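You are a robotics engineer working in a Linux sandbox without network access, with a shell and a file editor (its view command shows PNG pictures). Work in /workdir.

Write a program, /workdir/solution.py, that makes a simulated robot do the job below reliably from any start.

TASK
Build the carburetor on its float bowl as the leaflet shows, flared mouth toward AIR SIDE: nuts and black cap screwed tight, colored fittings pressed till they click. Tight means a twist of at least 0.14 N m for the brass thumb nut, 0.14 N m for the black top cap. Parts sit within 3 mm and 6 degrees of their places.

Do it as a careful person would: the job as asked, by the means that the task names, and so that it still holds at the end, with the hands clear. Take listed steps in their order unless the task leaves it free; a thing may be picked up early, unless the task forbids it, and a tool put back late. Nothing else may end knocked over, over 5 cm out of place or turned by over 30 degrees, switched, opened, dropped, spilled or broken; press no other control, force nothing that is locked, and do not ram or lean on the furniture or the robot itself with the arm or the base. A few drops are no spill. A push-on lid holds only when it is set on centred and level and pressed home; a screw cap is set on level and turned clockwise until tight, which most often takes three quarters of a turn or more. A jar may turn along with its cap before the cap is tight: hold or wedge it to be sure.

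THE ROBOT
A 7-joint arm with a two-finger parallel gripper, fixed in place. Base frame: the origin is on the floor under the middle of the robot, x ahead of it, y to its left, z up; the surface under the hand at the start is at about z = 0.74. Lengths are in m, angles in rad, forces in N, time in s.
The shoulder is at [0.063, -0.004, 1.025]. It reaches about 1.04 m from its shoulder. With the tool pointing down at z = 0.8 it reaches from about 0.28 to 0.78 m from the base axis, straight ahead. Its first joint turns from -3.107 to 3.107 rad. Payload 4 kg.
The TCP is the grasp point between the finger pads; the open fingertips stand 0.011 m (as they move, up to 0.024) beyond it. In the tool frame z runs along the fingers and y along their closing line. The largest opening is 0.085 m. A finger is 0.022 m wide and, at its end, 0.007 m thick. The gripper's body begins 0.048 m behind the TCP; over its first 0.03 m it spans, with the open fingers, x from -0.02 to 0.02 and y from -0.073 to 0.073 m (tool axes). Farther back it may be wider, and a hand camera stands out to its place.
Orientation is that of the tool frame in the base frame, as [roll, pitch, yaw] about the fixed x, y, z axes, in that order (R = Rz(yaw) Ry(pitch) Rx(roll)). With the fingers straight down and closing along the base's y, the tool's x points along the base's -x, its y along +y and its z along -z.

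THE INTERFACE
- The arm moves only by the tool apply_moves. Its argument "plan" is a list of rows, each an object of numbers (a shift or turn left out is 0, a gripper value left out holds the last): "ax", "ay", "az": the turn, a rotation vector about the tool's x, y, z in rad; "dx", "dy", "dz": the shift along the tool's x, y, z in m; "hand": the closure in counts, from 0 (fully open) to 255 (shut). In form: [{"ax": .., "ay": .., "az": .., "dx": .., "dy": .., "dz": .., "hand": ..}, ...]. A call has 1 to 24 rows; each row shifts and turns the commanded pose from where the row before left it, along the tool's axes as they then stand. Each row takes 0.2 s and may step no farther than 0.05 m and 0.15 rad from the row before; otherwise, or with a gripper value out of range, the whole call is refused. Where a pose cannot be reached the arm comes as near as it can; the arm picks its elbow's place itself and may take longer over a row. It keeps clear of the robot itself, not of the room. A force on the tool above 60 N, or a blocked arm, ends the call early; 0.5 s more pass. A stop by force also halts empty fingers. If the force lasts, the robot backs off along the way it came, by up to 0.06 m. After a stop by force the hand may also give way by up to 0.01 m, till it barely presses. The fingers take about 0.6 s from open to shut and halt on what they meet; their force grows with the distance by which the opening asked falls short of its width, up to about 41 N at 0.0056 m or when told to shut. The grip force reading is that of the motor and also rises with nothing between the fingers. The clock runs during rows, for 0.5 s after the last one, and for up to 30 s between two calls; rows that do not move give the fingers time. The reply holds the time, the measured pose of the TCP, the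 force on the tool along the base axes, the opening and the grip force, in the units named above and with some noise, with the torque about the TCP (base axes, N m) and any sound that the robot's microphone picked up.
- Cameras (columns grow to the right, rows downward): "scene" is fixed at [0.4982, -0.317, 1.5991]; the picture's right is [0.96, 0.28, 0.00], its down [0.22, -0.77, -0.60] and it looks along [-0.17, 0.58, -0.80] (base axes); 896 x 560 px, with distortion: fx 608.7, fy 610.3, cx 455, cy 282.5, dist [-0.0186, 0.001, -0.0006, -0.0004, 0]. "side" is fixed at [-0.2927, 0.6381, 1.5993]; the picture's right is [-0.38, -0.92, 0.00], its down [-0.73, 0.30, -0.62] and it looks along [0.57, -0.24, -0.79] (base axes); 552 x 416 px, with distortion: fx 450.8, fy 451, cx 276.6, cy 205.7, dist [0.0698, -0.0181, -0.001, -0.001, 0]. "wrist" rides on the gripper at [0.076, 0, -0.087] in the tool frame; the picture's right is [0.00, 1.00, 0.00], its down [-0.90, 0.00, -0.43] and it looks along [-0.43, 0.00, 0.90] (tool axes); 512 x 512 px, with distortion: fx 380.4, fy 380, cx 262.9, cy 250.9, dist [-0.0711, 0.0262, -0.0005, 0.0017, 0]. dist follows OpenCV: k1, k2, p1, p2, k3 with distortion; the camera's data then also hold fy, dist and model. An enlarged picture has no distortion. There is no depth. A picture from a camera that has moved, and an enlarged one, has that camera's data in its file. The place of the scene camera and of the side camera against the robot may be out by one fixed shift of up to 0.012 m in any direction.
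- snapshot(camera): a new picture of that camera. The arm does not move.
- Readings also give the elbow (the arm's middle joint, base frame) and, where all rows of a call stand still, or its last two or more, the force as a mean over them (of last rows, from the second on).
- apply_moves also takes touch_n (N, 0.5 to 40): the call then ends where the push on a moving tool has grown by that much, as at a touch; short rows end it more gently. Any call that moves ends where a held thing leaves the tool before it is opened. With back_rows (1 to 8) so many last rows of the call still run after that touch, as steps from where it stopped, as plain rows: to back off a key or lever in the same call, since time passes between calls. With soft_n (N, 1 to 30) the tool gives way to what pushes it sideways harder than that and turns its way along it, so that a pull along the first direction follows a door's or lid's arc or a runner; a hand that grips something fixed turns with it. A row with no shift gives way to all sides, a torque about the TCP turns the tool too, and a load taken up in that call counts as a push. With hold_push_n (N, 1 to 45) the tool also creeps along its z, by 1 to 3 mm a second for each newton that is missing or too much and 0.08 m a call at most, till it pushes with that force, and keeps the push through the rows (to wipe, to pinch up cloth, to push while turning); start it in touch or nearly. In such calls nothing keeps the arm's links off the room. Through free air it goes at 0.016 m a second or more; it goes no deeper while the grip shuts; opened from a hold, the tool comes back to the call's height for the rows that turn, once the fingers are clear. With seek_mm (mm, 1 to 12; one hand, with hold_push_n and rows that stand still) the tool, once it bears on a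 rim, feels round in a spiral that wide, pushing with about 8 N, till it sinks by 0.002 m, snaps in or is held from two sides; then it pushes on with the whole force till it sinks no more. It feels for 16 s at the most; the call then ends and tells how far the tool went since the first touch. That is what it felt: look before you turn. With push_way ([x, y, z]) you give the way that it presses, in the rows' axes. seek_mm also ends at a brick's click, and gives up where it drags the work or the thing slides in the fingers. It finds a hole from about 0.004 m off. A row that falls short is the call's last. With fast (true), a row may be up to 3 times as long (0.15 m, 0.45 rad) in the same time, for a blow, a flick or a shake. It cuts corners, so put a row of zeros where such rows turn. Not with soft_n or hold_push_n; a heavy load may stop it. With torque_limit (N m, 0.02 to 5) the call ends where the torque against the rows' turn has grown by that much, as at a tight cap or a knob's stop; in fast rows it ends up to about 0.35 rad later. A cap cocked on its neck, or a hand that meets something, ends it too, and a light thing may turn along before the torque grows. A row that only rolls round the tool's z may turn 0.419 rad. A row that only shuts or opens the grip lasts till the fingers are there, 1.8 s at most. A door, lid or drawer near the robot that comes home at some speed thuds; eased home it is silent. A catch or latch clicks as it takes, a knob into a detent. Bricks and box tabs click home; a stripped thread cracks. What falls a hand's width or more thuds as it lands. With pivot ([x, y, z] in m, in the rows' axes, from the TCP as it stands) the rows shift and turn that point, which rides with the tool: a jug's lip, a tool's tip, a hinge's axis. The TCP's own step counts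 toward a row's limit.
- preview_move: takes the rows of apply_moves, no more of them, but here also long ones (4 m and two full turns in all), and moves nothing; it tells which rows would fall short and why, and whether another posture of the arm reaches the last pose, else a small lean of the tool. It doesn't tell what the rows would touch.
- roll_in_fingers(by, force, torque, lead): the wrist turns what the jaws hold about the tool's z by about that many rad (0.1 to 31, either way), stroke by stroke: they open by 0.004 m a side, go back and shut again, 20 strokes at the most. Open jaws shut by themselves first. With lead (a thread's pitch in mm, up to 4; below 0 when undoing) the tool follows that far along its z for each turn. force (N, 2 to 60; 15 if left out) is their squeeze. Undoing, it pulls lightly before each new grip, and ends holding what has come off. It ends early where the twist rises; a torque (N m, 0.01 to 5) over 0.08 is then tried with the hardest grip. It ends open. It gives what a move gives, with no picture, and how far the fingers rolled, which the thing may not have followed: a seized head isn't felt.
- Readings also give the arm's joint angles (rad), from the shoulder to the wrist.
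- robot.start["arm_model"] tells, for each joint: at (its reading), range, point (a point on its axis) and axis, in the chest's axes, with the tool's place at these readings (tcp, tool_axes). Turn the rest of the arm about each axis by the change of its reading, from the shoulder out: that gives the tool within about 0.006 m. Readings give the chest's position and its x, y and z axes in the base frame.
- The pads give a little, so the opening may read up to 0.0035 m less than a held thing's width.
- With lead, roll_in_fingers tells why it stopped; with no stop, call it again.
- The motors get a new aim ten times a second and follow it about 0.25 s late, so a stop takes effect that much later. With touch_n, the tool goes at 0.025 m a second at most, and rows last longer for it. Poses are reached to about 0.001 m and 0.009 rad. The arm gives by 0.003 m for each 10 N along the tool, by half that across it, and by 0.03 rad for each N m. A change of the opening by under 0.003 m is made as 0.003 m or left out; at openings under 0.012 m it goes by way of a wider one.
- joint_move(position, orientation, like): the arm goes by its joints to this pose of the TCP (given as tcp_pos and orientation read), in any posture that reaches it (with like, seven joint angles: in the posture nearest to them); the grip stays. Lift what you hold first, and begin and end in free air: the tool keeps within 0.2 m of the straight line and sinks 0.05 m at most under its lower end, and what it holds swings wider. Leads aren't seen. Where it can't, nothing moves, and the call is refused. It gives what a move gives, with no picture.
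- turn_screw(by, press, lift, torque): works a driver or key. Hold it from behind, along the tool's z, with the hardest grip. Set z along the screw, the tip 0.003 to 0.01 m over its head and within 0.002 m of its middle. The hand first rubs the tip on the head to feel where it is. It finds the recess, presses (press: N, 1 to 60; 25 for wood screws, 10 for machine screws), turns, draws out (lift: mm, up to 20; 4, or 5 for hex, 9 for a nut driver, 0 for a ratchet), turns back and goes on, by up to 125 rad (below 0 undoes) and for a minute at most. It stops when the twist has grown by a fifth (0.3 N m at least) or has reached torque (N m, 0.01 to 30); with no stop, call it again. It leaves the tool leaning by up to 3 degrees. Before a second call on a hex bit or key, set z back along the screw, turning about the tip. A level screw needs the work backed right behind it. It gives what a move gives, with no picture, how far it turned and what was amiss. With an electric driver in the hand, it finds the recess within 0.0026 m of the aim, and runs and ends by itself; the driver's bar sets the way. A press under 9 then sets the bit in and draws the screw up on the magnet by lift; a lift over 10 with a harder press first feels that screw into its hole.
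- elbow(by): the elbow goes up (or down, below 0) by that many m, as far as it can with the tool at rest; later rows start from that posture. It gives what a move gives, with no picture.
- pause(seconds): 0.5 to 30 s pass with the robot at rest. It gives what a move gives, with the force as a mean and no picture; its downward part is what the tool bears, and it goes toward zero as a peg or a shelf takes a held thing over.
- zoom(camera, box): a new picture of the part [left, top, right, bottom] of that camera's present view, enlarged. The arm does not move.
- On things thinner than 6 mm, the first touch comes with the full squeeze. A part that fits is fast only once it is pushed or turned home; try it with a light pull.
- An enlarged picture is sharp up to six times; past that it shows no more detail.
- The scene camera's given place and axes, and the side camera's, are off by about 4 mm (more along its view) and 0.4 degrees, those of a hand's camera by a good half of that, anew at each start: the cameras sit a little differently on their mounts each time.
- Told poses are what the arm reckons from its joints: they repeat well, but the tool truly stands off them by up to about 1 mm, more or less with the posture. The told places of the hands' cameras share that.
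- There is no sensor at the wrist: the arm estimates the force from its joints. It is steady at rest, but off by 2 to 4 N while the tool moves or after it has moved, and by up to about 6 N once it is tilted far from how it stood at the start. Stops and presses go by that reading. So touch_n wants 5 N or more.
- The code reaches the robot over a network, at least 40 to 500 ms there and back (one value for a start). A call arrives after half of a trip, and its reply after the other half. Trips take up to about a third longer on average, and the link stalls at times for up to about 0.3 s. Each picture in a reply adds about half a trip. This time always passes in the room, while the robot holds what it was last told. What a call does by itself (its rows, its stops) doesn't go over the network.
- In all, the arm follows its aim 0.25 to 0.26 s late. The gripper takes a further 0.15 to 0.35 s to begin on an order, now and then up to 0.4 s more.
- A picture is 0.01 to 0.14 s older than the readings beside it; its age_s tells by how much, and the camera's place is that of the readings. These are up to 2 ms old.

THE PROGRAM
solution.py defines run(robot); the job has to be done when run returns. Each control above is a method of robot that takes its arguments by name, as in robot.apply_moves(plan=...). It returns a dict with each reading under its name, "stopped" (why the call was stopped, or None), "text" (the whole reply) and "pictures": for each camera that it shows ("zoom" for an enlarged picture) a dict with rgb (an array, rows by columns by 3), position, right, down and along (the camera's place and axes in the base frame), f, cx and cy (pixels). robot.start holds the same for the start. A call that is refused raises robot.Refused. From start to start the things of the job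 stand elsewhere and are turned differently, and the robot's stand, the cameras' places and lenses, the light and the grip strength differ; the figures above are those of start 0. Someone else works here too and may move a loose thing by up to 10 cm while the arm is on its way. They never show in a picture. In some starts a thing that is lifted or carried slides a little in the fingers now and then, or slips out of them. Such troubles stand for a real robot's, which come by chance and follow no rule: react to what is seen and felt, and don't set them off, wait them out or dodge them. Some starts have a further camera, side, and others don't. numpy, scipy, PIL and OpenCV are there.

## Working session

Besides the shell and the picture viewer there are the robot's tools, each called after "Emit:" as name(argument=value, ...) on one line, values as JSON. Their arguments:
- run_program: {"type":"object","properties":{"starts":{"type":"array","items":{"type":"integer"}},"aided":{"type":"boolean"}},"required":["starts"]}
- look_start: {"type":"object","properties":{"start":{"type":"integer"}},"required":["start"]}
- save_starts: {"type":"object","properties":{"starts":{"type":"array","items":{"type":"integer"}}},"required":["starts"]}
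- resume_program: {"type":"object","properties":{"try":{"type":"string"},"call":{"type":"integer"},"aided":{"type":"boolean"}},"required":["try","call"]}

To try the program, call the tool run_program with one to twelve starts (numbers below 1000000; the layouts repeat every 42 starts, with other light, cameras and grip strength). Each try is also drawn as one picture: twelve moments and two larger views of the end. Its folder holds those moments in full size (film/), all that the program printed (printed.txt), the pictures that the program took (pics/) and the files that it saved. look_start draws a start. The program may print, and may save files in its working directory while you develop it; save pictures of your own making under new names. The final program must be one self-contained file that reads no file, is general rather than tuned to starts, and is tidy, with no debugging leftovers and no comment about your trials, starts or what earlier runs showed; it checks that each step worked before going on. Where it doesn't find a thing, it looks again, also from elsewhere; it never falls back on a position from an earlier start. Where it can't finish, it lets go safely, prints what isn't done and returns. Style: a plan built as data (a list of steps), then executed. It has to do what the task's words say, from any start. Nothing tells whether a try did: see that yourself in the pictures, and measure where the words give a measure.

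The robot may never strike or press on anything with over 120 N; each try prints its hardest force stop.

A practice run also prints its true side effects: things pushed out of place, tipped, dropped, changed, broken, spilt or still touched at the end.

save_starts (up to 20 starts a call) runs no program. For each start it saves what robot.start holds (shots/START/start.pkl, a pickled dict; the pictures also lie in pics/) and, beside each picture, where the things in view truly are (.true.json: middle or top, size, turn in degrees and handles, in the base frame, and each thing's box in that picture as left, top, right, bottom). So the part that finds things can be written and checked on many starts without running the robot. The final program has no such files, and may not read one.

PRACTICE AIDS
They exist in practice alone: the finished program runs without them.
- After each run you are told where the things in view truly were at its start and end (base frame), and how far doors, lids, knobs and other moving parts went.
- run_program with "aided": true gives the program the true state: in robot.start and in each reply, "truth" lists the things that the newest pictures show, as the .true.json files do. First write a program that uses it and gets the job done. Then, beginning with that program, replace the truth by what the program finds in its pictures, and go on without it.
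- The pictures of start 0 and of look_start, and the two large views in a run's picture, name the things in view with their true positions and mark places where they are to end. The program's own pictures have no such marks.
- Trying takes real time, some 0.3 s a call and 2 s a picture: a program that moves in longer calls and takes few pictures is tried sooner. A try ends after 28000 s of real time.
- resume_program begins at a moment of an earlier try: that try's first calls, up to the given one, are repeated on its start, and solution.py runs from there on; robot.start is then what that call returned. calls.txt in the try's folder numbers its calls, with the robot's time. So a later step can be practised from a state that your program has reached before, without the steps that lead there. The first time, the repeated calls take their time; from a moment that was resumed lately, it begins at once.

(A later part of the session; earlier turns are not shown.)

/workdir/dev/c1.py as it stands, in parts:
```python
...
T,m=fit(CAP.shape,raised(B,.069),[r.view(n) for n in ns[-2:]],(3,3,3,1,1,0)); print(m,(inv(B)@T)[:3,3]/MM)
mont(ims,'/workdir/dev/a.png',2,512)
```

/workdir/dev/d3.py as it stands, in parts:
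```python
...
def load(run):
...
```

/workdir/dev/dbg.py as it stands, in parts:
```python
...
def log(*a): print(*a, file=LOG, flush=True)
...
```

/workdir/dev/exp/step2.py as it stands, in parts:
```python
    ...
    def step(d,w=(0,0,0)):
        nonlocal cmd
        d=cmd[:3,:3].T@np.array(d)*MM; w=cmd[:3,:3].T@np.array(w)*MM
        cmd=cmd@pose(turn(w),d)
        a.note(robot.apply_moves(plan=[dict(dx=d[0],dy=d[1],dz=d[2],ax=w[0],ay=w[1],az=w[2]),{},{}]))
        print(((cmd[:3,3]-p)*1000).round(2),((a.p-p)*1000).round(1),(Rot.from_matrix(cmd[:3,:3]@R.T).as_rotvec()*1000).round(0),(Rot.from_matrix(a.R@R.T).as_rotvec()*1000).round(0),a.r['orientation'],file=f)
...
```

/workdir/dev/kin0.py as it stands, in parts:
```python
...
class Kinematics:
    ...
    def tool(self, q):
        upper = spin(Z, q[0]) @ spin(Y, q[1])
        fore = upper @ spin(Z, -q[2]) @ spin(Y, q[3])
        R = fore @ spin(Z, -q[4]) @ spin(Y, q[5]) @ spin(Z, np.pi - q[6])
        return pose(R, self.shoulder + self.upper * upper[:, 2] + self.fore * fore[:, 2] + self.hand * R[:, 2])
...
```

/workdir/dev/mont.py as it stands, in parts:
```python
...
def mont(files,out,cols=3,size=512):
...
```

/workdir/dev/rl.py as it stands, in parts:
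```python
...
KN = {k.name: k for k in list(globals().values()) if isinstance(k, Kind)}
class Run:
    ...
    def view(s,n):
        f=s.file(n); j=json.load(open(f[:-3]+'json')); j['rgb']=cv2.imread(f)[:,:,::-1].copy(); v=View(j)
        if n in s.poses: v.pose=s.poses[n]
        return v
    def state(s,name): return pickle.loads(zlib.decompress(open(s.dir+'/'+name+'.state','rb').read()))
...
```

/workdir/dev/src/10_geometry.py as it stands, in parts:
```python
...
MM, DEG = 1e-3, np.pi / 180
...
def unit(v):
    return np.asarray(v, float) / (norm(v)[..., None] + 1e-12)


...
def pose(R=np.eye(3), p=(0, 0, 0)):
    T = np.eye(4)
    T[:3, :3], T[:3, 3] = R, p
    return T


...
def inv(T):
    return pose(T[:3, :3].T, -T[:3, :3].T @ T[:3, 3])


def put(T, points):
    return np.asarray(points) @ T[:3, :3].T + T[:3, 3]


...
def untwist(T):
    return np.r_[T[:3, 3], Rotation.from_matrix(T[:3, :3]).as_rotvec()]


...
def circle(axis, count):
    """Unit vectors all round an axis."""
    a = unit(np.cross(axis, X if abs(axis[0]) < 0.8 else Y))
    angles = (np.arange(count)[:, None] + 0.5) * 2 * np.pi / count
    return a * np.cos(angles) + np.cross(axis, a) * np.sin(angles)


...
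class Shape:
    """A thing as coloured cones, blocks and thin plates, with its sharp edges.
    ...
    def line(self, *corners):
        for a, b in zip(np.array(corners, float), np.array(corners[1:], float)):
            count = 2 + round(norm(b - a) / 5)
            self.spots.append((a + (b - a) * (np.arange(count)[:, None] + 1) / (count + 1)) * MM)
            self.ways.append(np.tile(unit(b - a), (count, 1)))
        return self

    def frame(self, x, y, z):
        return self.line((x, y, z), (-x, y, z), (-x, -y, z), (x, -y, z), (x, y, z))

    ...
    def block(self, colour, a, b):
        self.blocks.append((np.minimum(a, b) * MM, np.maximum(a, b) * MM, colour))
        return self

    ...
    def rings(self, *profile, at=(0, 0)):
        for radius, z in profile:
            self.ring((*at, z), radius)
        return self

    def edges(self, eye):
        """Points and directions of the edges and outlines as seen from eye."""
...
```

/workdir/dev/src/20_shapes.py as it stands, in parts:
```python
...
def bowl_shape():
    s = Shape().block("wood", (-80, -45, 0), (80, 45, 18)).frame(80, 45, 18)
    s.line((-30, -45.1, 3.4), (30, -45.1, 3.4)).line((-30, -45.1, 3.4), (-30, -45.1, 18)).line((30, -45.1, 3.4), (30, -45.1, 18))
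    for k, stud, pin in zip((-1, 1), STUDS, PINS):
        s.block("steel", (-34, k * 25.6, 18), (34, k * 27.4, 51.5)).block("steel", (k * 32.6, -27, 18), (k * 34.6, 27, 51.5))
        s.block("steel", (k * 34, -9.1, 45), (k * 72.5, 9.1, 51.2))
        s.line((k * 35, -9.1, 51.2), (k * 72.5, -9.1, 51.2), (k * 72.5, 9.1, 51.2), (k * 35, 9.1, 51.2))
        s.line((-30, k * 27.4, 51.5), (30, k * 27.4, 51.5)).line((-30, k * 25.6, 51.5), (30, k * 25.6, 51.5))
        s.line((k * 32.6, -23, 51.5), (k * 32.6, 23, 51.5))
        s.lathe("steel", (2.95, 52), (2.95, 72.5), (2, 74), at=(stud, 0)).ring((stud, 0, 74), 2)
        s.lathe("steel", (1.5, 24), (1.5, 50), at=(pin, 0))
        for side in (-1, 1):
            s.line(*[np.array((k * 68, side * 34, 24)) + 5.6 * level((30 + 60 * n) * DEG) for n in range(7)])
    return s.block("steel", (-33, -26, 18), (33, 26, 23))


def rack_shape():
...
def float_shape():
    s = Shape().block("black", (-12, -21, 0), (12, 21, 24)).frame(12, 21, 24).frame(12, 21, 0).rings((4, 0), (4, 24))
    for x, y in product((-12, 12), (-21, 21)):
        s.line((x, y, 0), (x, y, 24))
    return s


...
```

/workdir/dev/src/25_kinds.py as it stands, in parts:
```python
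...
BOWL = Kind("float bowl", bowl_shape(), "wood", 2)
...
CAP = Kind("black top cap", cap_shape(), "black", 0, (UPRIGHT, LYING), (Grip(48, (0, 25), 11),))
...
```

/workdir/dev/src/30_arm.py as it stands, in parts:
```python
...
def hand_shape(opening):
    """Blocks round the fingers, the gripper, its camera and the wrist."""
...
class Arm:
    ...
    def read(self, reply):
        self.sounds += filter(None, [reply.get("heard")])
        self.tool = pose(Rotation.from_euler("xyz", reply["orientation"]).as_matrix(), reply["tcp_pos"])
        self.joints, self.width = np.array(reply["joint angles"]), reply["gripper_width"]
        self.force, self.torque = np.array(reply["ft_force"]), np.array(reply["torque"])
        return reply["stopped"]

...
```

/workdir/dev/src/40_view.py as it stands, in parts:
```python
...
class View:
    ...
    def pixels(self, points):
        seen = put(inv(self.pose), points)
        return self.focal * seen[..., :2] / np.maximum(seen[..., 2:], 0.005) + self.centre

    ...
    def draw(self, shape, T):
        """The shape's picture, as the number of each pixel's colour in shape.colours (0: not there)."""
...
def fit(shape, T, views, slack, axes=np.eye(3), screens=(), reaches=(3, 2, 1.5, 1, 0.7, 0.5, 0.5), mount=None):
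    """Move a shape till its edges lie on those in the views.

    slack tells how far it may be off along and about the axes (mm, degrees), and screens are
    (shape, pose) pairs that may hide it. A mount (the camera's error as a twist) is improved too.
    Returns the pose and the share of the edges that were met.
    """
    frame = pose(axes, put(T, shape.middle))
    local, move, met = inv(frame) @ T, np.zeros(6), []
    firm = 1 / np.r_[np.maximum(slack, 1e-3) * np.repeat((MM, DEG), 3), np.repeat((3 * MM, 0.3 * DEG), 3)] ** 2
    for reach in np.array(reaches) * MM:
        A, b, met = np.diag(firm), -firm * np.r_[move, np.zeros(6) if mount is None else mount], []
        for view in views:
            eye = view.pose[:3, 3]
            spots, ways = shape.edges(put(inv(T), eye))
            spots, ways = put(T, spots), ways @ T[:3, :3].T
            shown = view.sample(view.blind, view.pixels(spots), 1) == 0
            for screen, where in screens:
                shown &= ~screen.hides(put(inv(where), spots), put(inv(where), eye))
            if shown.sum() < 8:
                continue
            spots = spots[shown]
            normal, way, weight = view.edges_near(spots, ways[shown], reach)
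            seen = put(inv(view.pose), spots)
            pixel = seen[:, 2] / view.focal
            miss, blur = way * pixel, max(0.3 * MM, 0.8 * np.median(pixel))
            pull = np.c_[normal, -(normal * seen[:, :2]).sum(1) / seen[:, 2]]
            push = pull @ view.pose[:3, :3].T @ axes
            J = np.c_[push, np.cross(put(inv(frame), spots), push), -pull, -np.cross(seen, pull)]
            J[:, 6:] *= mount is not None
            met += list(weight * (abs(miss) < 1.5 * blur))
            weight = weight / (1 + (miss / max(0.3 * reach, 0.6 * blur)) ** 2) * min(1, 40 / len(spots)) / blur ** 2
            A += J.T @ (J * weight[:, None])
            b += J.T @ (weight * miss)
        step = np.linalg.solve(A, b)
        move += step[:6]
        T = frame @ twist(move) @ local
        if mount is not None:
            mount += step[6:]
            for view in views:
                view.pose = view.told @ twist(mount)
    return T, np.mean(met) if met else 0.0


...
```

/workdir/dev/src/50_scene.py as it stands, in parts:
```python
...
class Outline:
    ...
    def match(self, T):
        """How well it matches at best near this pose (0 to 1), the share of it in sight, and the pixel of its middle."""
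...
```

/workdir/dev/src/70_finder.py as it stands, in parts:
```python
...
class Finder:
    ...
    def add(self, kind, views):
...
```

```bash
cd /workdir; sed -n 148,186p runs/024_start2/log.txt | cut -c1-170; sed -n 20,26p runs/024_start2/log.txt | cut -c1-170; for s in 1 3 4; do grep -n '^error' runs/024_start$s/log.txt; done; for s in 3 4; do grep -A45 '== 2 gasket' runs/024_start$s/log.txt | cut -c1-170 | tail -24; done
```

```text
== 2 gasket over the studs call 111 cpu 59 wall 263
  112 joint {} z=159.5 F=[3.1 0.  1.5] tz=-0.220 w=31.9 g=0  
  114 joint {} z=149.5 F=[-0.6  0.1  3.1] tz=-0.320 w=31.9 g=0  
# examine gasket [(0.61, 0.81, 1.0), (0.17, 0.32, 1.0), (0.61, 0.81, 1.0)]
# grasp (56, 0, -5.0, 0, 0)
  116 apply {'n': 1, 'hand': 54} z=149.4 F=[-0.6  0.   3. ] tz=-0.320 w=66.9 g=0  
  117 joint {} z=92.4 F=[1.5 2.1 0.7] tz=-0.220 w=66.9 g=0  
# confirm 0.87 [ 0.1 -0.  -0.2]
  119 apply {'n': 2} z=66.1 F=[0.  1.4 1.2] tz=-0.040 w=66.9 g=0  
  120 apply {'touch_n': 6, 'n': 13} z=27.6 F=[ 0.6  0.6 -0.4] tz=-0.190 w=66.9 g=0  
# confirm 0.87 [ 0.2  0.2 -0.1]
# off [-0.3  0.   0.5]
  122 apply {'n': 1, 'hand': 93} z=28.1 F=[ 0.5  0.6 -0.2] tz=-0.180 w=56.1 g=16  
  123 apply {'n': 2} z=38.1 F=[ 1.6  0.3 -0.1] tz=-0.170 w=56.1 g=17  
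  124 apply {'n': 6} z=72.8 F=[-0.2  2.  -0.3] tz=-0.180 w=56.1 g=17  
# hold 0.88 [-0.  -0.1  0.2  0.1  0.  -0.1]
#   err [ 0.   0.2 -1.4] tilt 0/0 
  126 joint {} z=118.8 F=[-0.4  0.9  0.7] tz=-0.320 w=56.1 g=17  
  127 joint {} z=118.3 F=[1.  1.2 1.6] tz=-0.220 w=56.1 g=17  
  128 joint {} z=103.7 F=[-0.1 -0.9  0.5] tz=-0.190 w=56.1 g=17  
# hold 0.93 [ 0.  -0.1  0.2  0.2 -0.1 -0.1]
#   err [ 0.2  0.4 -0.7] tilt 0/0 
# onto 0.87 [-0.1 -0.3 -0.2]
  130 apply {'n': 3} z=92.8 F=[-2.1 -0.4  0.4] tz=-0.200 w=56.1 g=17  
# hold 0.88 [-0.  -0.1  0.3  0.2 -0.1 -0.1]
#   err [ 0.8 -0.1 -1.2] tilt 0/0 
# onto 0.86 [ 0.2 -0.2 -0.1]
  132 apply {'n': 1} z=90.5 F=[0.2 0.2 0.3] tz=-0.180 w=56.1 g=17  
  133 apply {'touch_n': 6, 'n': 18} z=71.1 F=[-1.6  2.   0.8] tz=-0.130 w=56.1 g=17 stopped in row 18: TOUCH 
# over 4.34
  134 apply {'touch_n': 6, 'n': 5} z=70.9 F=[-0.2  2.1  1.4] tz=-0.170 w=56.1 g=17 stopped in row 4: TOUCH 
# over 4.14
  135 apply {'n': 1} z=75.1 F=[1.  0.9 0.8] tz=-0.240 w=56.1 g=17  
# hold 0.84 [-0.1 -0.1  0.4  0.2 -0.1 -0.1]
#   err [ 0.6 -0.4 -1.2] tilt 0/0 
  137 apply {'n': 1} z=74.6 F=[-0.6  0.6  1.1] tz=-0.330 w=56.1 g=16  
  138 apply {'touch_n': 6, 'n': 7} z=70.7 F=[-0.5  0.5  1.5] tz=-0.080 w=56.1 g=17 stopped in row 6: TOUCH 
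# over 3.85
  139 apply {'touch_n': 6, 'n': 4} z=70.6 F=[-0.7  0.3  1.8] tz=-0.070 w=56.1 g=17 stopped in row 4: TOUCH 
  36 joint {} z=194.0 F=[-0.2  0.9  0.7] tz=-0.170 w=85.1 g=0  
# shades [-0.06843376, -0.3599937]
error [ 0.1  0.1  1.2 -2.8  1.6 -5.1] table 0.7390 clutter 3837
thing float bowl 0.78 [ 0.  0. 37.] up 1.0 -0
thing leaflet stand 0.78 [-286.8  197.3  134. ] up 1.0 4
thing leaflet stand 0.60 [239.1 212.5 134. ] up 1.0 -180
thing rack 0.77 [254.1   0.   14.8] up 1.0 -0
22:error [-0.5 -1.7 -2.8  1.9 -7.7  7.4] table 0.7385 clutter 5567
22:error [-1.5 -0.5 -1.8 -1.1  1.1 -1.4] table 0.7390 clutter 612
22:error [-1.  -2.6  3.2 -1.1  1.4 -3.3] table 0.7395 clutter 396
# onto 0.80 [ 0.1 -0.6 -0.1]
  130 apply {'n': 3} z=92.1 F=[ 1.3 -0.9  1.2] tz=-0.110 w=56.0 g=16  
# hold 0.95 [-0.2  0.4  0.7  0.   0.   0.1]
#   err [ 0.2 -0.3 -1.7] tilt 0/0 
# onto 0.88 [ 0.1 -0.2  0.1]
  132 apply {'n': 1} z=91.4 F=[ 1.  -1.6  0.4] tz=-0.160 w=56.0 g=18  
  133 apply {'touch_n': 6, 'n': 18} z=71.4 F=[ 1.6 -1.5  2. ] tz=-0.120 w=56.0 g=17 stopped in row 18: TOUCH 
# over 4.87
  134 apply {'touch_n': 6, 'n': 5} z=71.3 F=[ 1.4 -1.7  1.8] tz=-0.130 w=56.0 g=18 stopped in row 5: TOUCH 
# over 4.77
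  135 apply {'n': 1} z=74.8 F=[ 1.5 -0.7  0.6] tz=-0.090 w=56.0 g=18  
# hold 0.85 [-0.3  0.3  0.8  0.1  0.   0.1]
#   err [ 1.1 -0.3 -1.6] tilt 0/1 
  137 apply {'n': 1} z=75.2 F=[ 1.6 -0.3  0.1] tz=-0.110 w=56.0 g=17  
  138 apply {'touch_n': 6, 'n': 7} z=71.2 F=[ 1.7 -0.8  0.6] tz=-0.110 w=56.0 g=17 stopped in row 7: TOUCH 
# over 4.59
  139 apply {'touch_n': 6, 'n': 5} z=70.9 F=[ 0.8 -1.   0.9] tz=-0.110 w=56.0 g=18 stopped in row 5: TOUCH 
# over 4.29
  140 apply {'n': 1} z=75.5 F=[ 2.2 -1.1 -0.3] tz=-0.130 w=56.0 g=17  
# hold 0.85 [-0.3  0.3  0.8  0.1  0.   0.1]
#   err [ 0.7 -0.3 -2.3] tilt 0/0 
  142 apply {'n': 1} z=75.3 F=[ 2.9 -0.9 -1.5] tz=-0.060 w=56.0 g=17  
  143 apply {'n': 1} z=75.8 F=[ 3.6 -2.1 -2. ] tz=-0.130 w=56.0 g=17  
  144 apply {'touch_n': 6, 'n': 8} z=71.3 F=[ 2.1 -2.3 -0.1] tz=-0.170 w=56.0 g=17 stopped in row 7: TOUCH 
# onto 0.92 [ 0.2  0.4 -0.2]
  106 apply {'n': 3} z=93.0 F=[ 0.  -0.2 -1.4] tz=0.030 w=55.9 g=18  
# hold 0.93 [-0.2  0.3  0.3  0.1  0.1 -0.1]
#   err [ 0.7  0.1 -1.2] tilt 0/1 
# onto 0.93 [-0.1  0.1 -0. ]
  108 apply {'n': 1} z=92.2 F=[-0.1 -0.3 -1. ] tz=0.190 w=55.9 g=17  
  109 apply {'touch_n': 6, 'n': 18} z=71.1 F=[ 1.4  1.  -1. ] tz=0.170 w=55.9 g=18 stopped in row 18: TOUCH 
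# over 3.40
  110 apply {'touch_n': 6, 'n': 4} z=71.0 F=[ 0.6  0.4 -1.5] tz=0.060 w=55.9 g=18 stopped in row 4: TOUCH 
# over 3.31
  111 apply {'n': 1} z=71.1 F=[ 2.4  2.1 -8.6] tz=0.070 w=55.9 g=19  
# hold 0.86 [-0.2  0.3  0.2  0.1  0.2 -0.1]
#   err [ 0.4  0.2 -0.8] tilt 0/1 
  113 apply {'n': 1} z=75.2 F=[ 0.8 -0.2 -1.3] tz=0.080 w=55.9 g=17  
  114 apply {'touch_n': 6, 'n': 4} z=72.0 F=[ 0.1 -0.2  2.8] tz=0.080 w=55.9 g=17  
# over 4.40
  115 apply {'touch_n': 6, 'n': 1} z=72.0 F=[ 0.1 -0.2  2.8] tz=0.090 w=55.9 g=18  
# over 4.40
  116 apply {'n': 1} z=73.5 F=[ 0.9  0.2 -0.5] tz=0.130 w=55.9 g=17  
# hold 0.82 [-0.2  0.3  0.3  0.1  0.2 -0.1]
#   err [ 0.2  0.1 -0.7] tilt 0/0 
  118 apply {'n': 1} z=73.9 F=[ 0.   0.4 -1. ] tz=0.090 w=55.9 g=17  
  119 apply {'n': 1} z=73.7 F=[ 0.2  0.1 -1.3] tz=0.130 w=55.9 g=17  
  120 apply {'touch_n': 6, 'n': 6} z=71.4 F=[ 1.2  1.4 -0.8] tz=0.000 w=55.9 g=18 stopped in row 5: TOUCH 
```

```bash
cd /workdir; python3 - <<'E'
import json,glob
for s in (0,1,2,3,4):
    f=glob.glob(f'shots/{s}/pics/*scene*.true.json')[0]
    j=json.load(open(f))
    L=j if isinstance(j,list) else j.get('things',j)
    for t in L:
        if 'bowl' in t['name'] or 'gasket' in t['name'] or 'float' in t['name']: print(s,{k:v for k,v in t.items() if k!='box'})
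E
```

```text
0 {'name': 'black float', 'centre': [0.199, 0.536, 0.752], 'size': [0.024, 0.042, 0.024], 'yaw': -26.0, 'tilt': 0, 'foot_top_z': [0.74, 0.764]}
0 {'name': 'black float', 'centre': [0.05, 0.708, 0.752], 'size': [0.024, 0.042, 0.024], 'yaw': -46.0, 'tilt': 0, 'foot_top_z': [0.74, 0.764]}
0 {'name': 'green bowl gasket', 'centre': [0.071, 0.537, 0.755], 'size': [0.15, 0.056, 0.003], 'yaw': -45.0, 'tilt': 0, 'foot_top_z': [0.754, 0.757]}
1 {'name': 'black float', 'centre': [0.403, 0.534, 0.752], 'size': [0.024, 0.042, 0.024], 'yaw': 122.0, 'tilt': 0, 'foot_top_z': [0.74, 0.764]}
1 {'name': 'black float', 'centre': [0.379, 0.111, 0.752], 'size': [0.024, 0.042, 0.024], 'yaw': -113.0, 'tilt': 0, 'foot_top_z': [0.74, 0.764]}
1 {'name': 'green bowl gasket', 'centre': [0.144, 0.462, 0.755], 'size': [0.15, 0.056, 0.003], 'yaw': -43.0, 'tilt': 0, 'foot_top_z': [0.754, 0.757]}
2 {'name': 'black float', 'centre': [0.255, 0.58, 0.752], 'size': [0.024, 0.042, 0.024], 'yaw': -64.0, 'tilt': 0, 'foot_top_z': [0.74, 0.764]}
2 {'name': 'black float', 'centre': [-0.049, 0.537, 0.752], 'size': [0.024, 0.042, 0.024], 'yaw': 90.0, 'tilt': 0, 'foot_top_z': [0.74, 0.764]}
2 {'name': 'green bowl gasket', 'centre': [0.034, 0.576, 0.755], 'size': [0.15, 0.056, 0.003], 'yaw': -40.0, 'tilt': 0, 'foot_top_z': [0.754, 0.757]}
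3 {'name': 'black float', 'centre': [0.511, 0.31, 0.752], 'size': [0.024, 0.042, 0.024], 'yaw': 14.0, 'tilt': 0, 'foot_top_z': [0.74, 0.764]}
3 {'name': 'black float', 'centre': [0.283, 0.446, 0.752], 'size': [0.024, 0.042, 0.024], 'yaw': -1.0, 'tilt': 0, 'foot_top_z': [0.74, 0.764]}
3 {'name': 'green bowl gasket', 'centre': [0.141, 0.608, 0.755], 'size': [0.15, 0.056, 0.003], 'yaw': -45.0, 'tilt': 0, 'foot_top_z': [0.754, 0.757]}
4 {'name': 'black float', 'centre': [0.41, 0.265, 0.752], 'size': [0.024, 0.042, 0.024], 'yaw': 121.0, 'tilt': 0, 'foot_top_z': [0.74, 0.764]}
4 {'name': 'black float', 'centre': [0.084, 0.661, 0.752], 'size': [0.024, 0.042, 0.024], 'yaw': 119.0, 'tilt': 0, 'foot_top_z': [0.74, 0.764]}
4 {'name': 'green bowl gasket', 'centre': [0.106, 0.502, 0.755], 'size': [0.15, 0.056, 0.003], 'yaw': -45.0, 'tilt': 0, 'foot_top_z': [0.754, 0.757]}
```

```bash
cd /workdir; cat dev/mont.py; sed -n 58,110p runs/024_start2/log.txt | grep -v '^#' | cut -c1-150; ls runs/024_start2/pics | head -60 | tr '\n' ' '
```

```text
import sys,cv2,numpy as np,glob,os
def mont(files,out,cols=3,size=512):
    ims=[]
    for f in files:
        im=cv2.imread(f) if isinstance(f,str) else f
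        s=size/max(im.shape[:2]); 
        im=cv2.resize(im,None,fx=s,fy=s,interpolation=cv2.INTER_AREA if s<1 else cv2.INTER_CUBIC)
        c=np.zeros((size,size,3),np.uint8); c[:im.shape[0],:im.shape[1]]=im[:size,:size]
        if isinstance(f,str): cv2.putText(c,os.path.basename(f)[:3],(4,18),0,0.6,(255,255,255),2)
        ims.append(c)
    while len(ims)%cols: ims.append(ims[0]*0)
    cv2.imwrite(out,np.vstack([np.hstack(ims[i:i+cols]) for i in range(0,len(ims),cols)]))
if __name__=='__main__':
    run=glob.glob('/workdir/runs/%s_*'%sys.argv[1])[0]
    ids=[]
    for t in sys.argv[2].split(','):
        if '-' in t: a,b=t.split('-'); ids+=range(int(a),int(b)+1)
        else: ids.append(int(t))
    fs=[f for i in ids for f in sorted(glob.glob(run+'/pics/%03d_*.png'%i))]
    mont(fs,'/workdir/dev/'+(sys.argv[5] if len(sys.argv)>5 else 'a')+'.png',int(sys.argv[3]) if len(sys.argv)>3 else 3,int(sys.argv[4]) if len(sys.argv)>4 else 512)
  52 joint {} z=139.3 F=[0.3 1.7 0.7] tz=-0.060 w=24.0 g=35  
  53 joint {} z=139.6 F=[-1.   2.2  0.4] tz=-0.310 w=24.0 g=35  
  54 joint {} z=105.8 F=[-1.4  2.4  0.6] tz=-0.140 w=24.0 g=34  
  56 apply {'n': 3} z=94.4 F=[0.1 1.2 0.2] tz=-0.150 w=24.0 g=35  
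  58 apply {'n': 1} z=92.2 F=[1.7 0.  1.3] tz=-0.250 w=24.0 g=34  
  59 apply {'touch_n': 6, 'n': 12} z=85.3 F=[-1.   1.5 -0.4] tz=-0.110 w=24.0 g=35 stopped in row 9: TOUCH 
  60 apply {'touch_n': 6, 'n': 7} z=85.4 F=[-0.1  1.3 -0.6] tz=-0.180 w=24.0 g=35 stopped in row 4: TOUCH 
  61 apply {'n': 1} z=89.8 F=[-1.2 -0.8 -2.3] tz=-0.140 w=24.0 g=35  
  63 apply {'n': 1} z=89.6 F=[-1.1 -0.8 -2.2] tz=-0.140 w=24.0 g=35  
  64 apply {'touch_n': 6, 'n': 10} z=85.5 F=[-0.9  0.9  1. ] tz=-0.150 w=24.0 g=35 stopped in row 6: TOUCH 
  65 apply {'touch_n': 6, 'n': 7} z=85.5 F=[1.1 0.3 2.2] tz=-0.190 w=24.0 g=35 stopped in row 5: TOUCH 
  66 apply {'n': 1} z=89.4 F=[ 2.4  0.9 -0.6] tz=-0.250 w=24.0 g=35  
  68 apply {'n': 1} z=89.4 F=[1.1 1.2 0.6] tz=-0.300 w=24.0 g=35  
  69 apply {'n': 1} z=89.4 F=[0.1 0.5 0.3] tz=-0.190 w=24.0 g=35  
  70 apply {'touch_n': 6, 'n': 10} z=85.7 F=[-0.5  0.8  0.1] tz=-0.330 w=24.0 g=34 stopped in row 7: TOUCH 
  71 apply {'touch_n': 6, 'n': 7} z=85.8 F=[-0.8  0.7  0.5] tz=-0.240 w=24.0 g=34 stopped in row 4: TOUCH 
  72 apply {'n': 1} z=90.3 F=[-0.3 -0.2  0.6] tz=-0.210 w=24.0 g=35  
  74 apply {'n': 1} z=90.1 F=[-1.   0.8  0.6] tz=-0.100 w=24.0 g=35  
  75 apply {'n': 1} z=89.7 F=[ 0.6  2.3 -0.1] tz=-0.190 w=24.0 g=35  
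  76 apply {'touch_n': 6, 'n': 10} z=85.7 F=[ 0.4 -1.3  2.1] tz=-0.240 w=24.0 g=35 stopped in row 6: TOUCH 
  77 apply {'touch_n': 6, 'n': 7} z=85.6 F=[ 0.3 -1.7  1.6] tz=-0.260 w=24.0 g=35 stopped in row 4: TOUCH 
  78 apply {'n': 1} z=89.2 F=[1.5 0.8 1.4] tz=-0.160 w=24.0 g=34  
  80 apply {'n': 1} z=89.1 F=[-0.5  1.6  1.9] tz=-0.220 w=24.0 g=35  
  81 apply {'n': 1} z=89.4 F=[0.4 0.6 2. ] tz=-0.200 w=24.0 g=34  
  82 apply {'touch_n': 6, 'n': 9} z=75.8 F=[0.1 1.  2.6] tz=-0.140 w=24.0 g=34  
  83 apply {'n': 1, 'hand': 159} z=75.7 F=[0.  1.5 1.3] tz=-0.150 w=31.9 g=0  
  84 apply {'n': 6} z=121.2 F=[-0.5  2.4  0.2] tz=-0.170 w=31.9 g=0  
000_scene.json 000_scene.png 000_side.json 000_side.png 000_wrist.json 000_wrist.png 004_wrist.json 004_wrist.png 006_wrist.json 006_wrist.png 009_wrist.json 009_wrist.png 011_wrist.json 011_wrist.png 014_wrist.json 014_wrist.png 016_wrist.json 016_wrist.png 019_wrist.json 019_wrist.png 022_wrist.json 022_wrist.png 025_wrist.json 025_wrist.png 026_scene.json 026_scene.png 027_side.json 027_side.png 030_zoom.json 030_zoom.png 033_zoom.json 033_zoom.png 036_zoom.json 036_zoom.png 039_zoom.json 039_zoom.png 042_zoom.json 042_zoom.png 047_zoom.json 047_zoom.png 050_zoom.json 050_zoom.png 053_zoom.json 053_zoom.png 056_zoom.json 056_zoom.png 059_zoom.json 059_zoom.png 063_zoom.json 063_zoom.png 068_zoom.json 068_zoom.png 072_zoom.json 072_zoom.png 074_zoom.json 074_zoom.png 080_zoom.json 080_zoom.png 086_zoom.json 086_zoom.png 
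```

```bash
cd /workdir; cat > dev/ov.py <<'E'
"ov.py RUN n1,n2 [cols size]: overlay the last fits on those views"
import sys; sys.path.insert(0,'/workdir/dev')
exec(open('/workdir/dev/rl.py').read()); from mont import mont
SN = {k.name.split()[-1] if k is not CAP else 'topcap':k.shape for k in KN.values()}
r=Run(sys.argv[1]); ims=[]
for n in map(int,sys.argv[2].split(',')):
    v=r.view(n); last={}
    for f in r.fits:
        if any(m==n for m,_ in f[5]): last[f[1]]=f if f[1] not in last or f[4]>last[f[1]][4] else last[f[1]]
    im=v.rgb[:,:,::-1].copy()
    for (name,f),col in zip(last.items(),[(0,255,255),(255,0,255),(0,0,255)]):
        sp,_=SN[name].edges(put(inv(f[3]),v.pose[:3,3]))
        for p in v.pixels(put(f[3],sp)): cv2.circle(im,tuple(np.round(p*16).astype(int).tolist()),20,col,-1,cv2.LINE_AA,4)
    cv2.putText(im,str(n),(4,18),0,0.6,(255,255,255),2); ims.append(im)
mont(ims,'/workdir/dev/a.png',int(sys.argv[3]) if len(sys.argv)>3 else 2,int(sys.argv[4]) if len(sys.argv)>4 else 640)
E
python3 dev/ov.py 024_start2 47,57,62,85
```

```text
(no output)
```

View /workdir/dev/a.png

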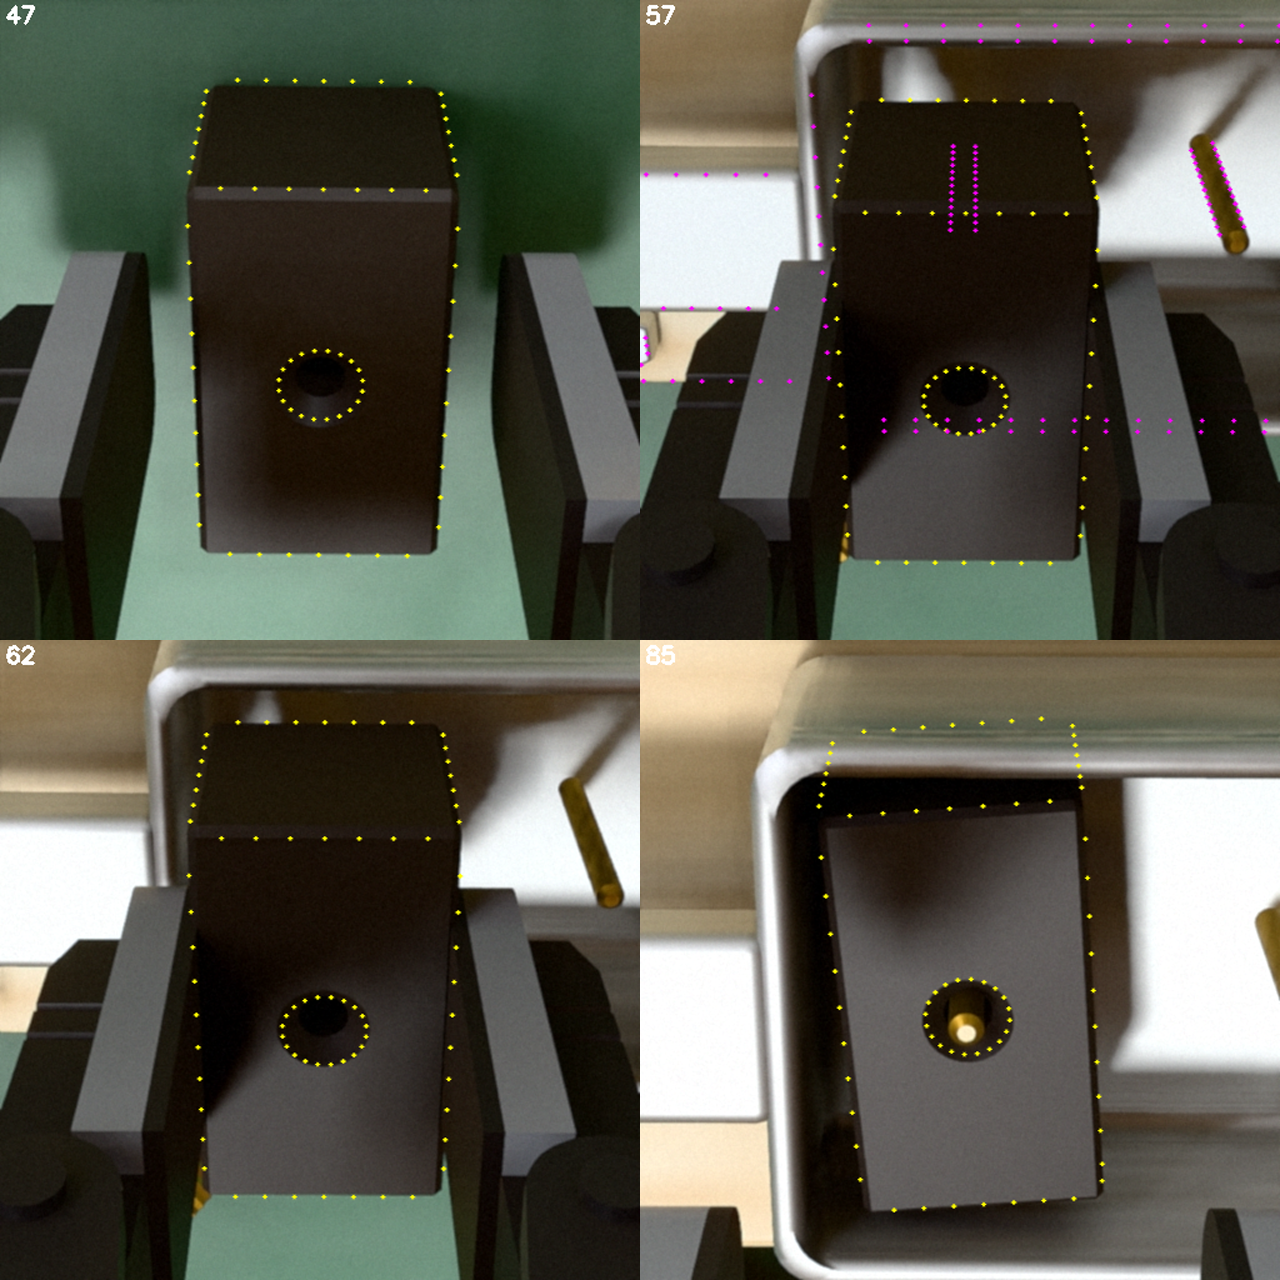

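```bash
cd /workdir; for s in 1 2 3 4; do echo "-- $s"; awk '/== 2/{exit} /^# (grasp|over|check|trouble|truth)|^==/{print}' runs/024_start$s/log.txt | cut -c1-90 | awk '/^# over/{printf "%s ", $3; next} {print}' | head -40; done; for r in runs/01[0-9]_start0; do grep -h -m2 -A0 'check' $r/log.txt 2>/dev/null | head -2; done
```

```text
-- 1
== 0 first float on its pin call 37 cpu 53 wall 149
# grasp (24, 0, 14.5, 0, 0)
22.64 22.74 22.65 14.35 # check 0.64 [ 0.2  0.2  0.1 -1.2 -0.6  5.3]
# check 0.71 [ 0.7  0.3 -0.1 -1.  -1.   5.6]
# trouble the float does not sit in its place
# trouble there is no room to take the float
# grasp (24, 0, 14.5, 0, 0)
23.84 23.84 23.98 23.99 24.11 24.31 23.83 24.04 23.01 23.01 23.20 23.60 23.69 23.79 26.12 26.12 24.77 24.87 23.05 23.15 22.93 22.93 23.10 22.80 23.81 23.91 27.07 26.27 25.31 25.20 # trouble the float does not go into its place
-0.08 # grasp (24, 0, 14.5, 0, 0)
23.49 23.49 23.80 23.80 23.38 23.69 23.85 23.85 22.81 22.81 23.75 23.35 24.05 24.15 24.71 24.91 24.42 24.52 23.55 23.44 23.54 23.54 23.35 23.25 25.29 25.19 24.84 24.84 24.96 25.06 # trouble the float does not go into its place
-0.94 # grasp (24, 0, 14.5, 0, 0)
23.55 23.55 23.69 23.69 23.83 24.13 23.41 23.41 23.35 23.35 23.28 23.28 23.83 24.12 24.94 25.15 23.75 24.04 23.00 23.22 23.38 23.26 22.56 22.46 23.82 24.22 24.23 24.53 24.57 24.77 # trouble the float does not go into its place
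# truth black float [-15.9   0.5] z [24, 48] tilt 0
# truth black float [-17.3   0.5] z [53, 78] tilt 2
-0.99 -- 2
== 0 first float on its pin call 37 cpu 57 wall 159
# grasp (24, 0, 14.5, 0, 0)
22.62 22.72 22.66 22.66 22.98 23.08 23.03 22.93 13.09 # check 0.81 [-0.2  0.1 -0.9 -0.7 -0.3  4.2]
# truth black float [-15.6  -0.7] z [24, 48] tilt 0
== 1 second float on its pin call 85 cpu 59 wall 230
# grasp (24, 0, 14.5, 0, 0)
13.14 # check 0.83 [ 0.5 -0.4 -1.3  0.6  1.   2.3]
# truth black float [-15.1  -0.7] z [24, 48] tilt 0
# truth black float [17.4 -0.8] z [24, 48] tilt 0
-- 3
== 0 first float on its pin call 37 cpu 51 wall 153
# grasp (24, 0, 14.5, 0, 0)
13.86 # check 0.89 [-0.2 -0.2 -1.7  0.4 -0.1 -3.1]
# truth black float [ 127.  -119.5] z [0, 24] tilt 0
# truth black float [-16.6  -0.1] z [24, 48] tilt 0
== 1 second float on its pin call 62 cpu 52 wall 198
# grasp (24, 0, 14.5, 0, 0)
23.33 23.23 22.91 23.71 23.18 23.18 22.72 22.92 13.14 # check 0.79 [ 0.1  0.1 -1.8  0.6 -0.4 -2.3]
# truth black float [15.7  0.7] z [24, 48] tilt 0
# truth black float [-16.1  -0.3] z [24, 48] tilt 0
-- 4
== 0 first float on its pin call 37 cpu 47 wall 146
# grasp (24, 0, 14.5, 0, 0)
14.66 # check 0.85 [-0.2 -0.  -0.7 -0.7 -0.1  0.4]
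# truth black float [  35.9 -123.3] z [0, 24] tilt 0
# truth black float [-16.1  -0.5] z [24, 48] tilt 0
== 1 second float on its pin call 62 cpu 48 wall 189
# grasp (24, 0, 14.5, 0, 0)
13.63 # check 0.71 [-0.1 -0.1 -0.9 -0.5 -0.3 -4.8]
# truth black float [15.7  0. ] z [24, 48] tilt 0
# truth black float [-16.1  -0.5] z [24, 48] tilt 0
# check 0.8 [-0.3  0.   0.1  0.  -0.1 -2.6]
--
# check 0.84 [ 0.2  0.1  0.2  0.  -0.1 -0.2]
--
```

```bash
cd /workdir; python3 - <<'E'
import re
p='dev/src/40_view.py'; s=open(p).read()
s=s.replace('''    (shape, pose) pairs that may hide it. A mount (the camera's error as a twist) is improved too.
    Returns the pose and the share of the edges that were met.
''','''    (shape, pose) pairs that may hide it. A mount (the camera's error as a twist) is improved too.
    In a single view the apparent size is left free, as it tells too little about the distance.
    Returns the pose and the share of the edges that were met.
''')
s=s.replace('''np.repeat((3 * MM, 0.3 * DEG), 3)] ** 2''','''np.repeat((3 * MM, 0.3 * DEG), 3), 0.03] ** 2''')
s=s.replace('''np.r_[move, np.zeros(6) if mount is None else mount], []''','''np.r_[move, np.zeros(6) if mount is None else mount, 0], []''')
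s=s.replace('''            J = np.c_[push, np.cross(put(inv(frame), spots), push), -pull, -np.cross(seen, pull)]
            J[:, 6:] *= mount is not None
''','''            arms = put(inv(frame), spots)
            J = np.c_[push, np.cross(arms, push), -pull, -np.cross(seen, pull), (arms * push).sum(1) * (len(views) == 1)]
            J[:, 6:12] *= mount is not None
''')
s=s.replace("mount += step[6:]","mount += step[6:12]")
open(p,'w').write(s)
p='dev/src/20_shapes.py'; s=open(p).read()
s=s.replace('''    s = Shape().block("black", (-12, -21, 0), (12, 21, 24)).frame(12, 21, 24).frame(12, 21, 0).rings((4, 0), (4, 24))
    for x, y in product((-12, 12), (-21, 21)):
        s.line((x, y, 0), (x, y, 24))
''','''    s = Shape().block("black", (-11.8, -20.7, 0.3), (11.8, 20.7, 23.8)).frame(11.8, 20.7, 23.7).frame(11.8, 20.7, 0.3)
    for x, y in product((-11.8, 11.8), (-20.7, 20.7)):
        s.line((x, y, 0.3), (x, y, 23.7))
''').replace('''23.7))
    return s
''','''23.7))
    return s.rings((4.2, 0), (4.2, 24))
''')
open(p,'w').write(s)
E
grep -n -A7 'def float_shape' dev/src/20_shapes.py
cat > dev/h1.py <<'E'
import sys; exec(open('/workdir/dev/rl.py').read())
for name in sys.argv[2:]:
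    r=Run(name); txt=open(r.dir+'/log.txt').read()
    kind=[k for k in KN.values() if sys.argv[1] in k.name and k is not BOWL][0]
    seen=set(); out=[]
    lines=txt.split('\n'); holds=[]
    for i,l in enumerate(lines):
        if l.startswith('# hold'):
            j=i-1
            while not re.match(r'  \d+ ',lines[j]): j-=1
            holds.append(int(lines[j].split()[0])+1)
    for f in r.fits:
        if f[1]==kind.name.split()[-1] and len(f[5])==1 and f[0] in holds and f[0] not in seen:
            seen.add(f[0]); v=r.view(f[0]); told=r.state('step00')['cam']['told']; tool=v.told@inv(told)
            v.blind|=v.draw(hand_shape(kind.grips[0].width*MM),tool)>0
            across=tool[:3,1]; down=unit(across[2]*across-Z); axes=np.c_[np.cross(across,down),across,down]
            res=[]
            for slack in ((0.6,0.5,2,0.5,1.2,0.5),(0.2,0.4,2,0.5,1.2,0.5)):
                T,met=fit(kind.shape,f[2],[v],slack,axes)
                res+=[met,*((put(T,kind.shape.middle)-put(f[2],kind.shape.middle))@axes/MM),*(untwist(T@inv(f[2]))[3:]@axes/DEG)]
            old=[f[4],*((put(f[3],kind.shape.middle)-put(f[2],kind.shape.middle))@axes/MM)]
            out.append(old+res)
            if len(out)>=7: break
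    print(name); print(np.round(out,1))
E
python3 dev/h1.py float 024_start1 024_start2 024_start3 024_start4
```

```text
51:def float_shape():
52-    s = Shape().block("black", (-11.8, -20.7, 0.3), (11.8, 20.7, 23.8)).frame(11.8, 20.7, 23.7).frame(11.8, 20.7, 0.3)
53-    for x, y in product((-11.8, 11.8), (-20.7, 20.7)):
54-        s.line((x, y, 0.3), (x, y, 23.7))
55-    return s.rings((4.2, 0), (4.2, 24))
56-
57-
58-def gasket_shape():
024_start1
[[ 0.8 -0.9  0.4  1.   0.8 -0.   0.4 -0.2 -0.  -0.5  0.3  0.8 -0.   0.4 -0.2 -0.  -0.5  0.3]
 [ 0.8 -0.8  0.4  1.3  0.9 -0.   0.4 -0.2  0.  -0.3  0.3  0.9 -0.   0.4 -0.2  0.  -0.3  0.3]
 [ 0.8 -0.6  0.4  1.   0.9 -0.   0.4 -0.2 -0.  -0.4  0.3  0.9 -0.   0.4 -0.2  0.  -0.4  0.3]
 [ 0.7 -0.7  0.4  1.   0.9 -0.   0.4 -0.2 -0.  -0.4  0.3  0.9 -0.   0.4 -0.2  0.  -0.4  0.3]
 [ 0.8 -1.1  0.4  0.8  0.8 -0.1  0.4 -0.5  0.1  1.5  0.1  0.8 -0.   0.4 -0.6  0.1  1.5  0.1]
 [ 0.9 -0.6  0.3  0.4  0.9 -0.1  0.4 -0.5  0.   1.4  0.1  1.  -0.   0.4 -0.6  0.   1.4  0.2]
 [ 0.8 -0.9  0.4  0.7  0.9 -0.1  0.4 -0.5  0.   1.4  0.1  0.9 -0.   0.4 -0.6  0.1  1.4  0.2]]
024_start2
[[ 0.7 -0.8 -0.   1.2  0.8 -0.  -0.  -0.1  0.  -1.1 -0.   0.8 -0.  -0.  -0.1  0.  -1.1 -0. ]
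 [ 0.9 -0.8 -0.1  0.7  1.  -0.1 -0.  -0.4  0.   1.  -0.   1.  -0.  -0.1 -0.5  0.   1.  -0. ]
 [ 0.9 -0.8 -0.1  0.6  1.  -0.  -0.  -0.4  0.1  0.9 -0.1  1.  -0.  -0.  -0.4  0.   0.9 -0.1]
 [ 0.9 -0.9  0.   0.8  0.9 -0.   0.  -0.4  0.   0.9 -0.1  0.9 -0.   0.  -0.4  0.   0.9 -0.1]
 [ 0.8 -0.8 -0.   0.6  0.9 -0.   0.  -0.4  0.   0.9 -0.   0.9 -0.  -0.  -0.4  0.   0.9 -0. ]
 [ 0.8 -0.8 -0.1  0.6  0.9 -0.  -0.  -0.4  0.   0.8  0.   0.9 -0.  -0.  -0.4  0.   0.8  0. ]
 [ 0.9 -0.8 -0.   0.6  0.9 -0.  -0.  -0.4  0.   0.9 -0.1  0.9 -0.  -0.  -0.4  0.   0.9 -0.1]]
024_start3
[[ 0.8 -0.9  0.4  1.5  0.8 -0.   0.4 -0.   0.  -0.9  0.   0.8  0.   0.3 -0.   0.  -0.8  0. ]
 [ 0.9 -0.9  0.3  0.9  0.9 -0.   0.3 -0.1 -0.  -0.6 -0.   0.9 -0.   0.3 -0.2 -0.  -0.6 -0. ]
 [ 0.8 -0.7  0.3  1.2  0.9 -0.   0.3 -0.1 -0.  -0.6  0.   0.9 -0.   0.3 -0.1 -0.  -0.6  0. ]
 [ 0.7 -0.7  0.4  0.4  0.8 -0.   0.4 -0.3 -0.1 -0.5  0.1  0.8 -0.   0.4 -0.3 -0.  -0.5  0.2]
 [ 0.8 -0.8  0.4  1.3  0.9 -0.   0.4 -0.3 -0.  -0.3  0.1  0.9 -0.   0.3 -0.3 -0.  -0.3  0.1]
 [ 0.8 -0.9  0.3  1.2  1.  -0.   0.4 -0.3 -0.  -0.2  0.1  1.  -0.   0.4 -0.4 -0.  -0.3  0.2]
 [ 0.8 -0.8  0.3  1.1  1.  -0.   0.3 -0.3 -0.1 -0.2  0.1  1.  -0.   0.3 -0.3 -0.  -0.2  0.2]]
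024_start4
[[ 0.8 -0.6  0.4  1.2  0.9  0.   0.4  0.1  0.1 -0.3 -0.1  0.9  0.   0.4  0.1  0.1 -0.3 -0.1]
 [ 0.9 -0.6  0.3  0.6  1.   0.   0.4 -0.1  0.1  1.7 -0.1  1.   0.   0.4 -0.1  0.2  1.7 -0.1]
 [ 0.8 -0.7  0.4  0.6  1.  -0.   0.4 -0.2  0.1  1.6 -0.1  1.   0.   0.4 -0.1  0.1  1.6 -0. ]
 [ 0.8 -0.7  0.3  0.4  1.  -0.   0.4 -0.3  0.1 -0.3 -0.1  1.  -0.   0.3 -0.4  0.1 -0.3 -0.1]
 [ 0.7 -0.8  0.4  1.2  0.9 -0.   0.4 -0.2  0.1 -0.2 -0.1  0.9 -0.   0.3 -0.2  0.1 -0.2 -0.1]
 [ 0.8 -0.8  0.4  1.1  0.9 -0.   0.4 -0.2  0.1 -0.2 -0.1  0.9 -0.   0.4 -0.3  0.1 -0.2 -0.1]]
```

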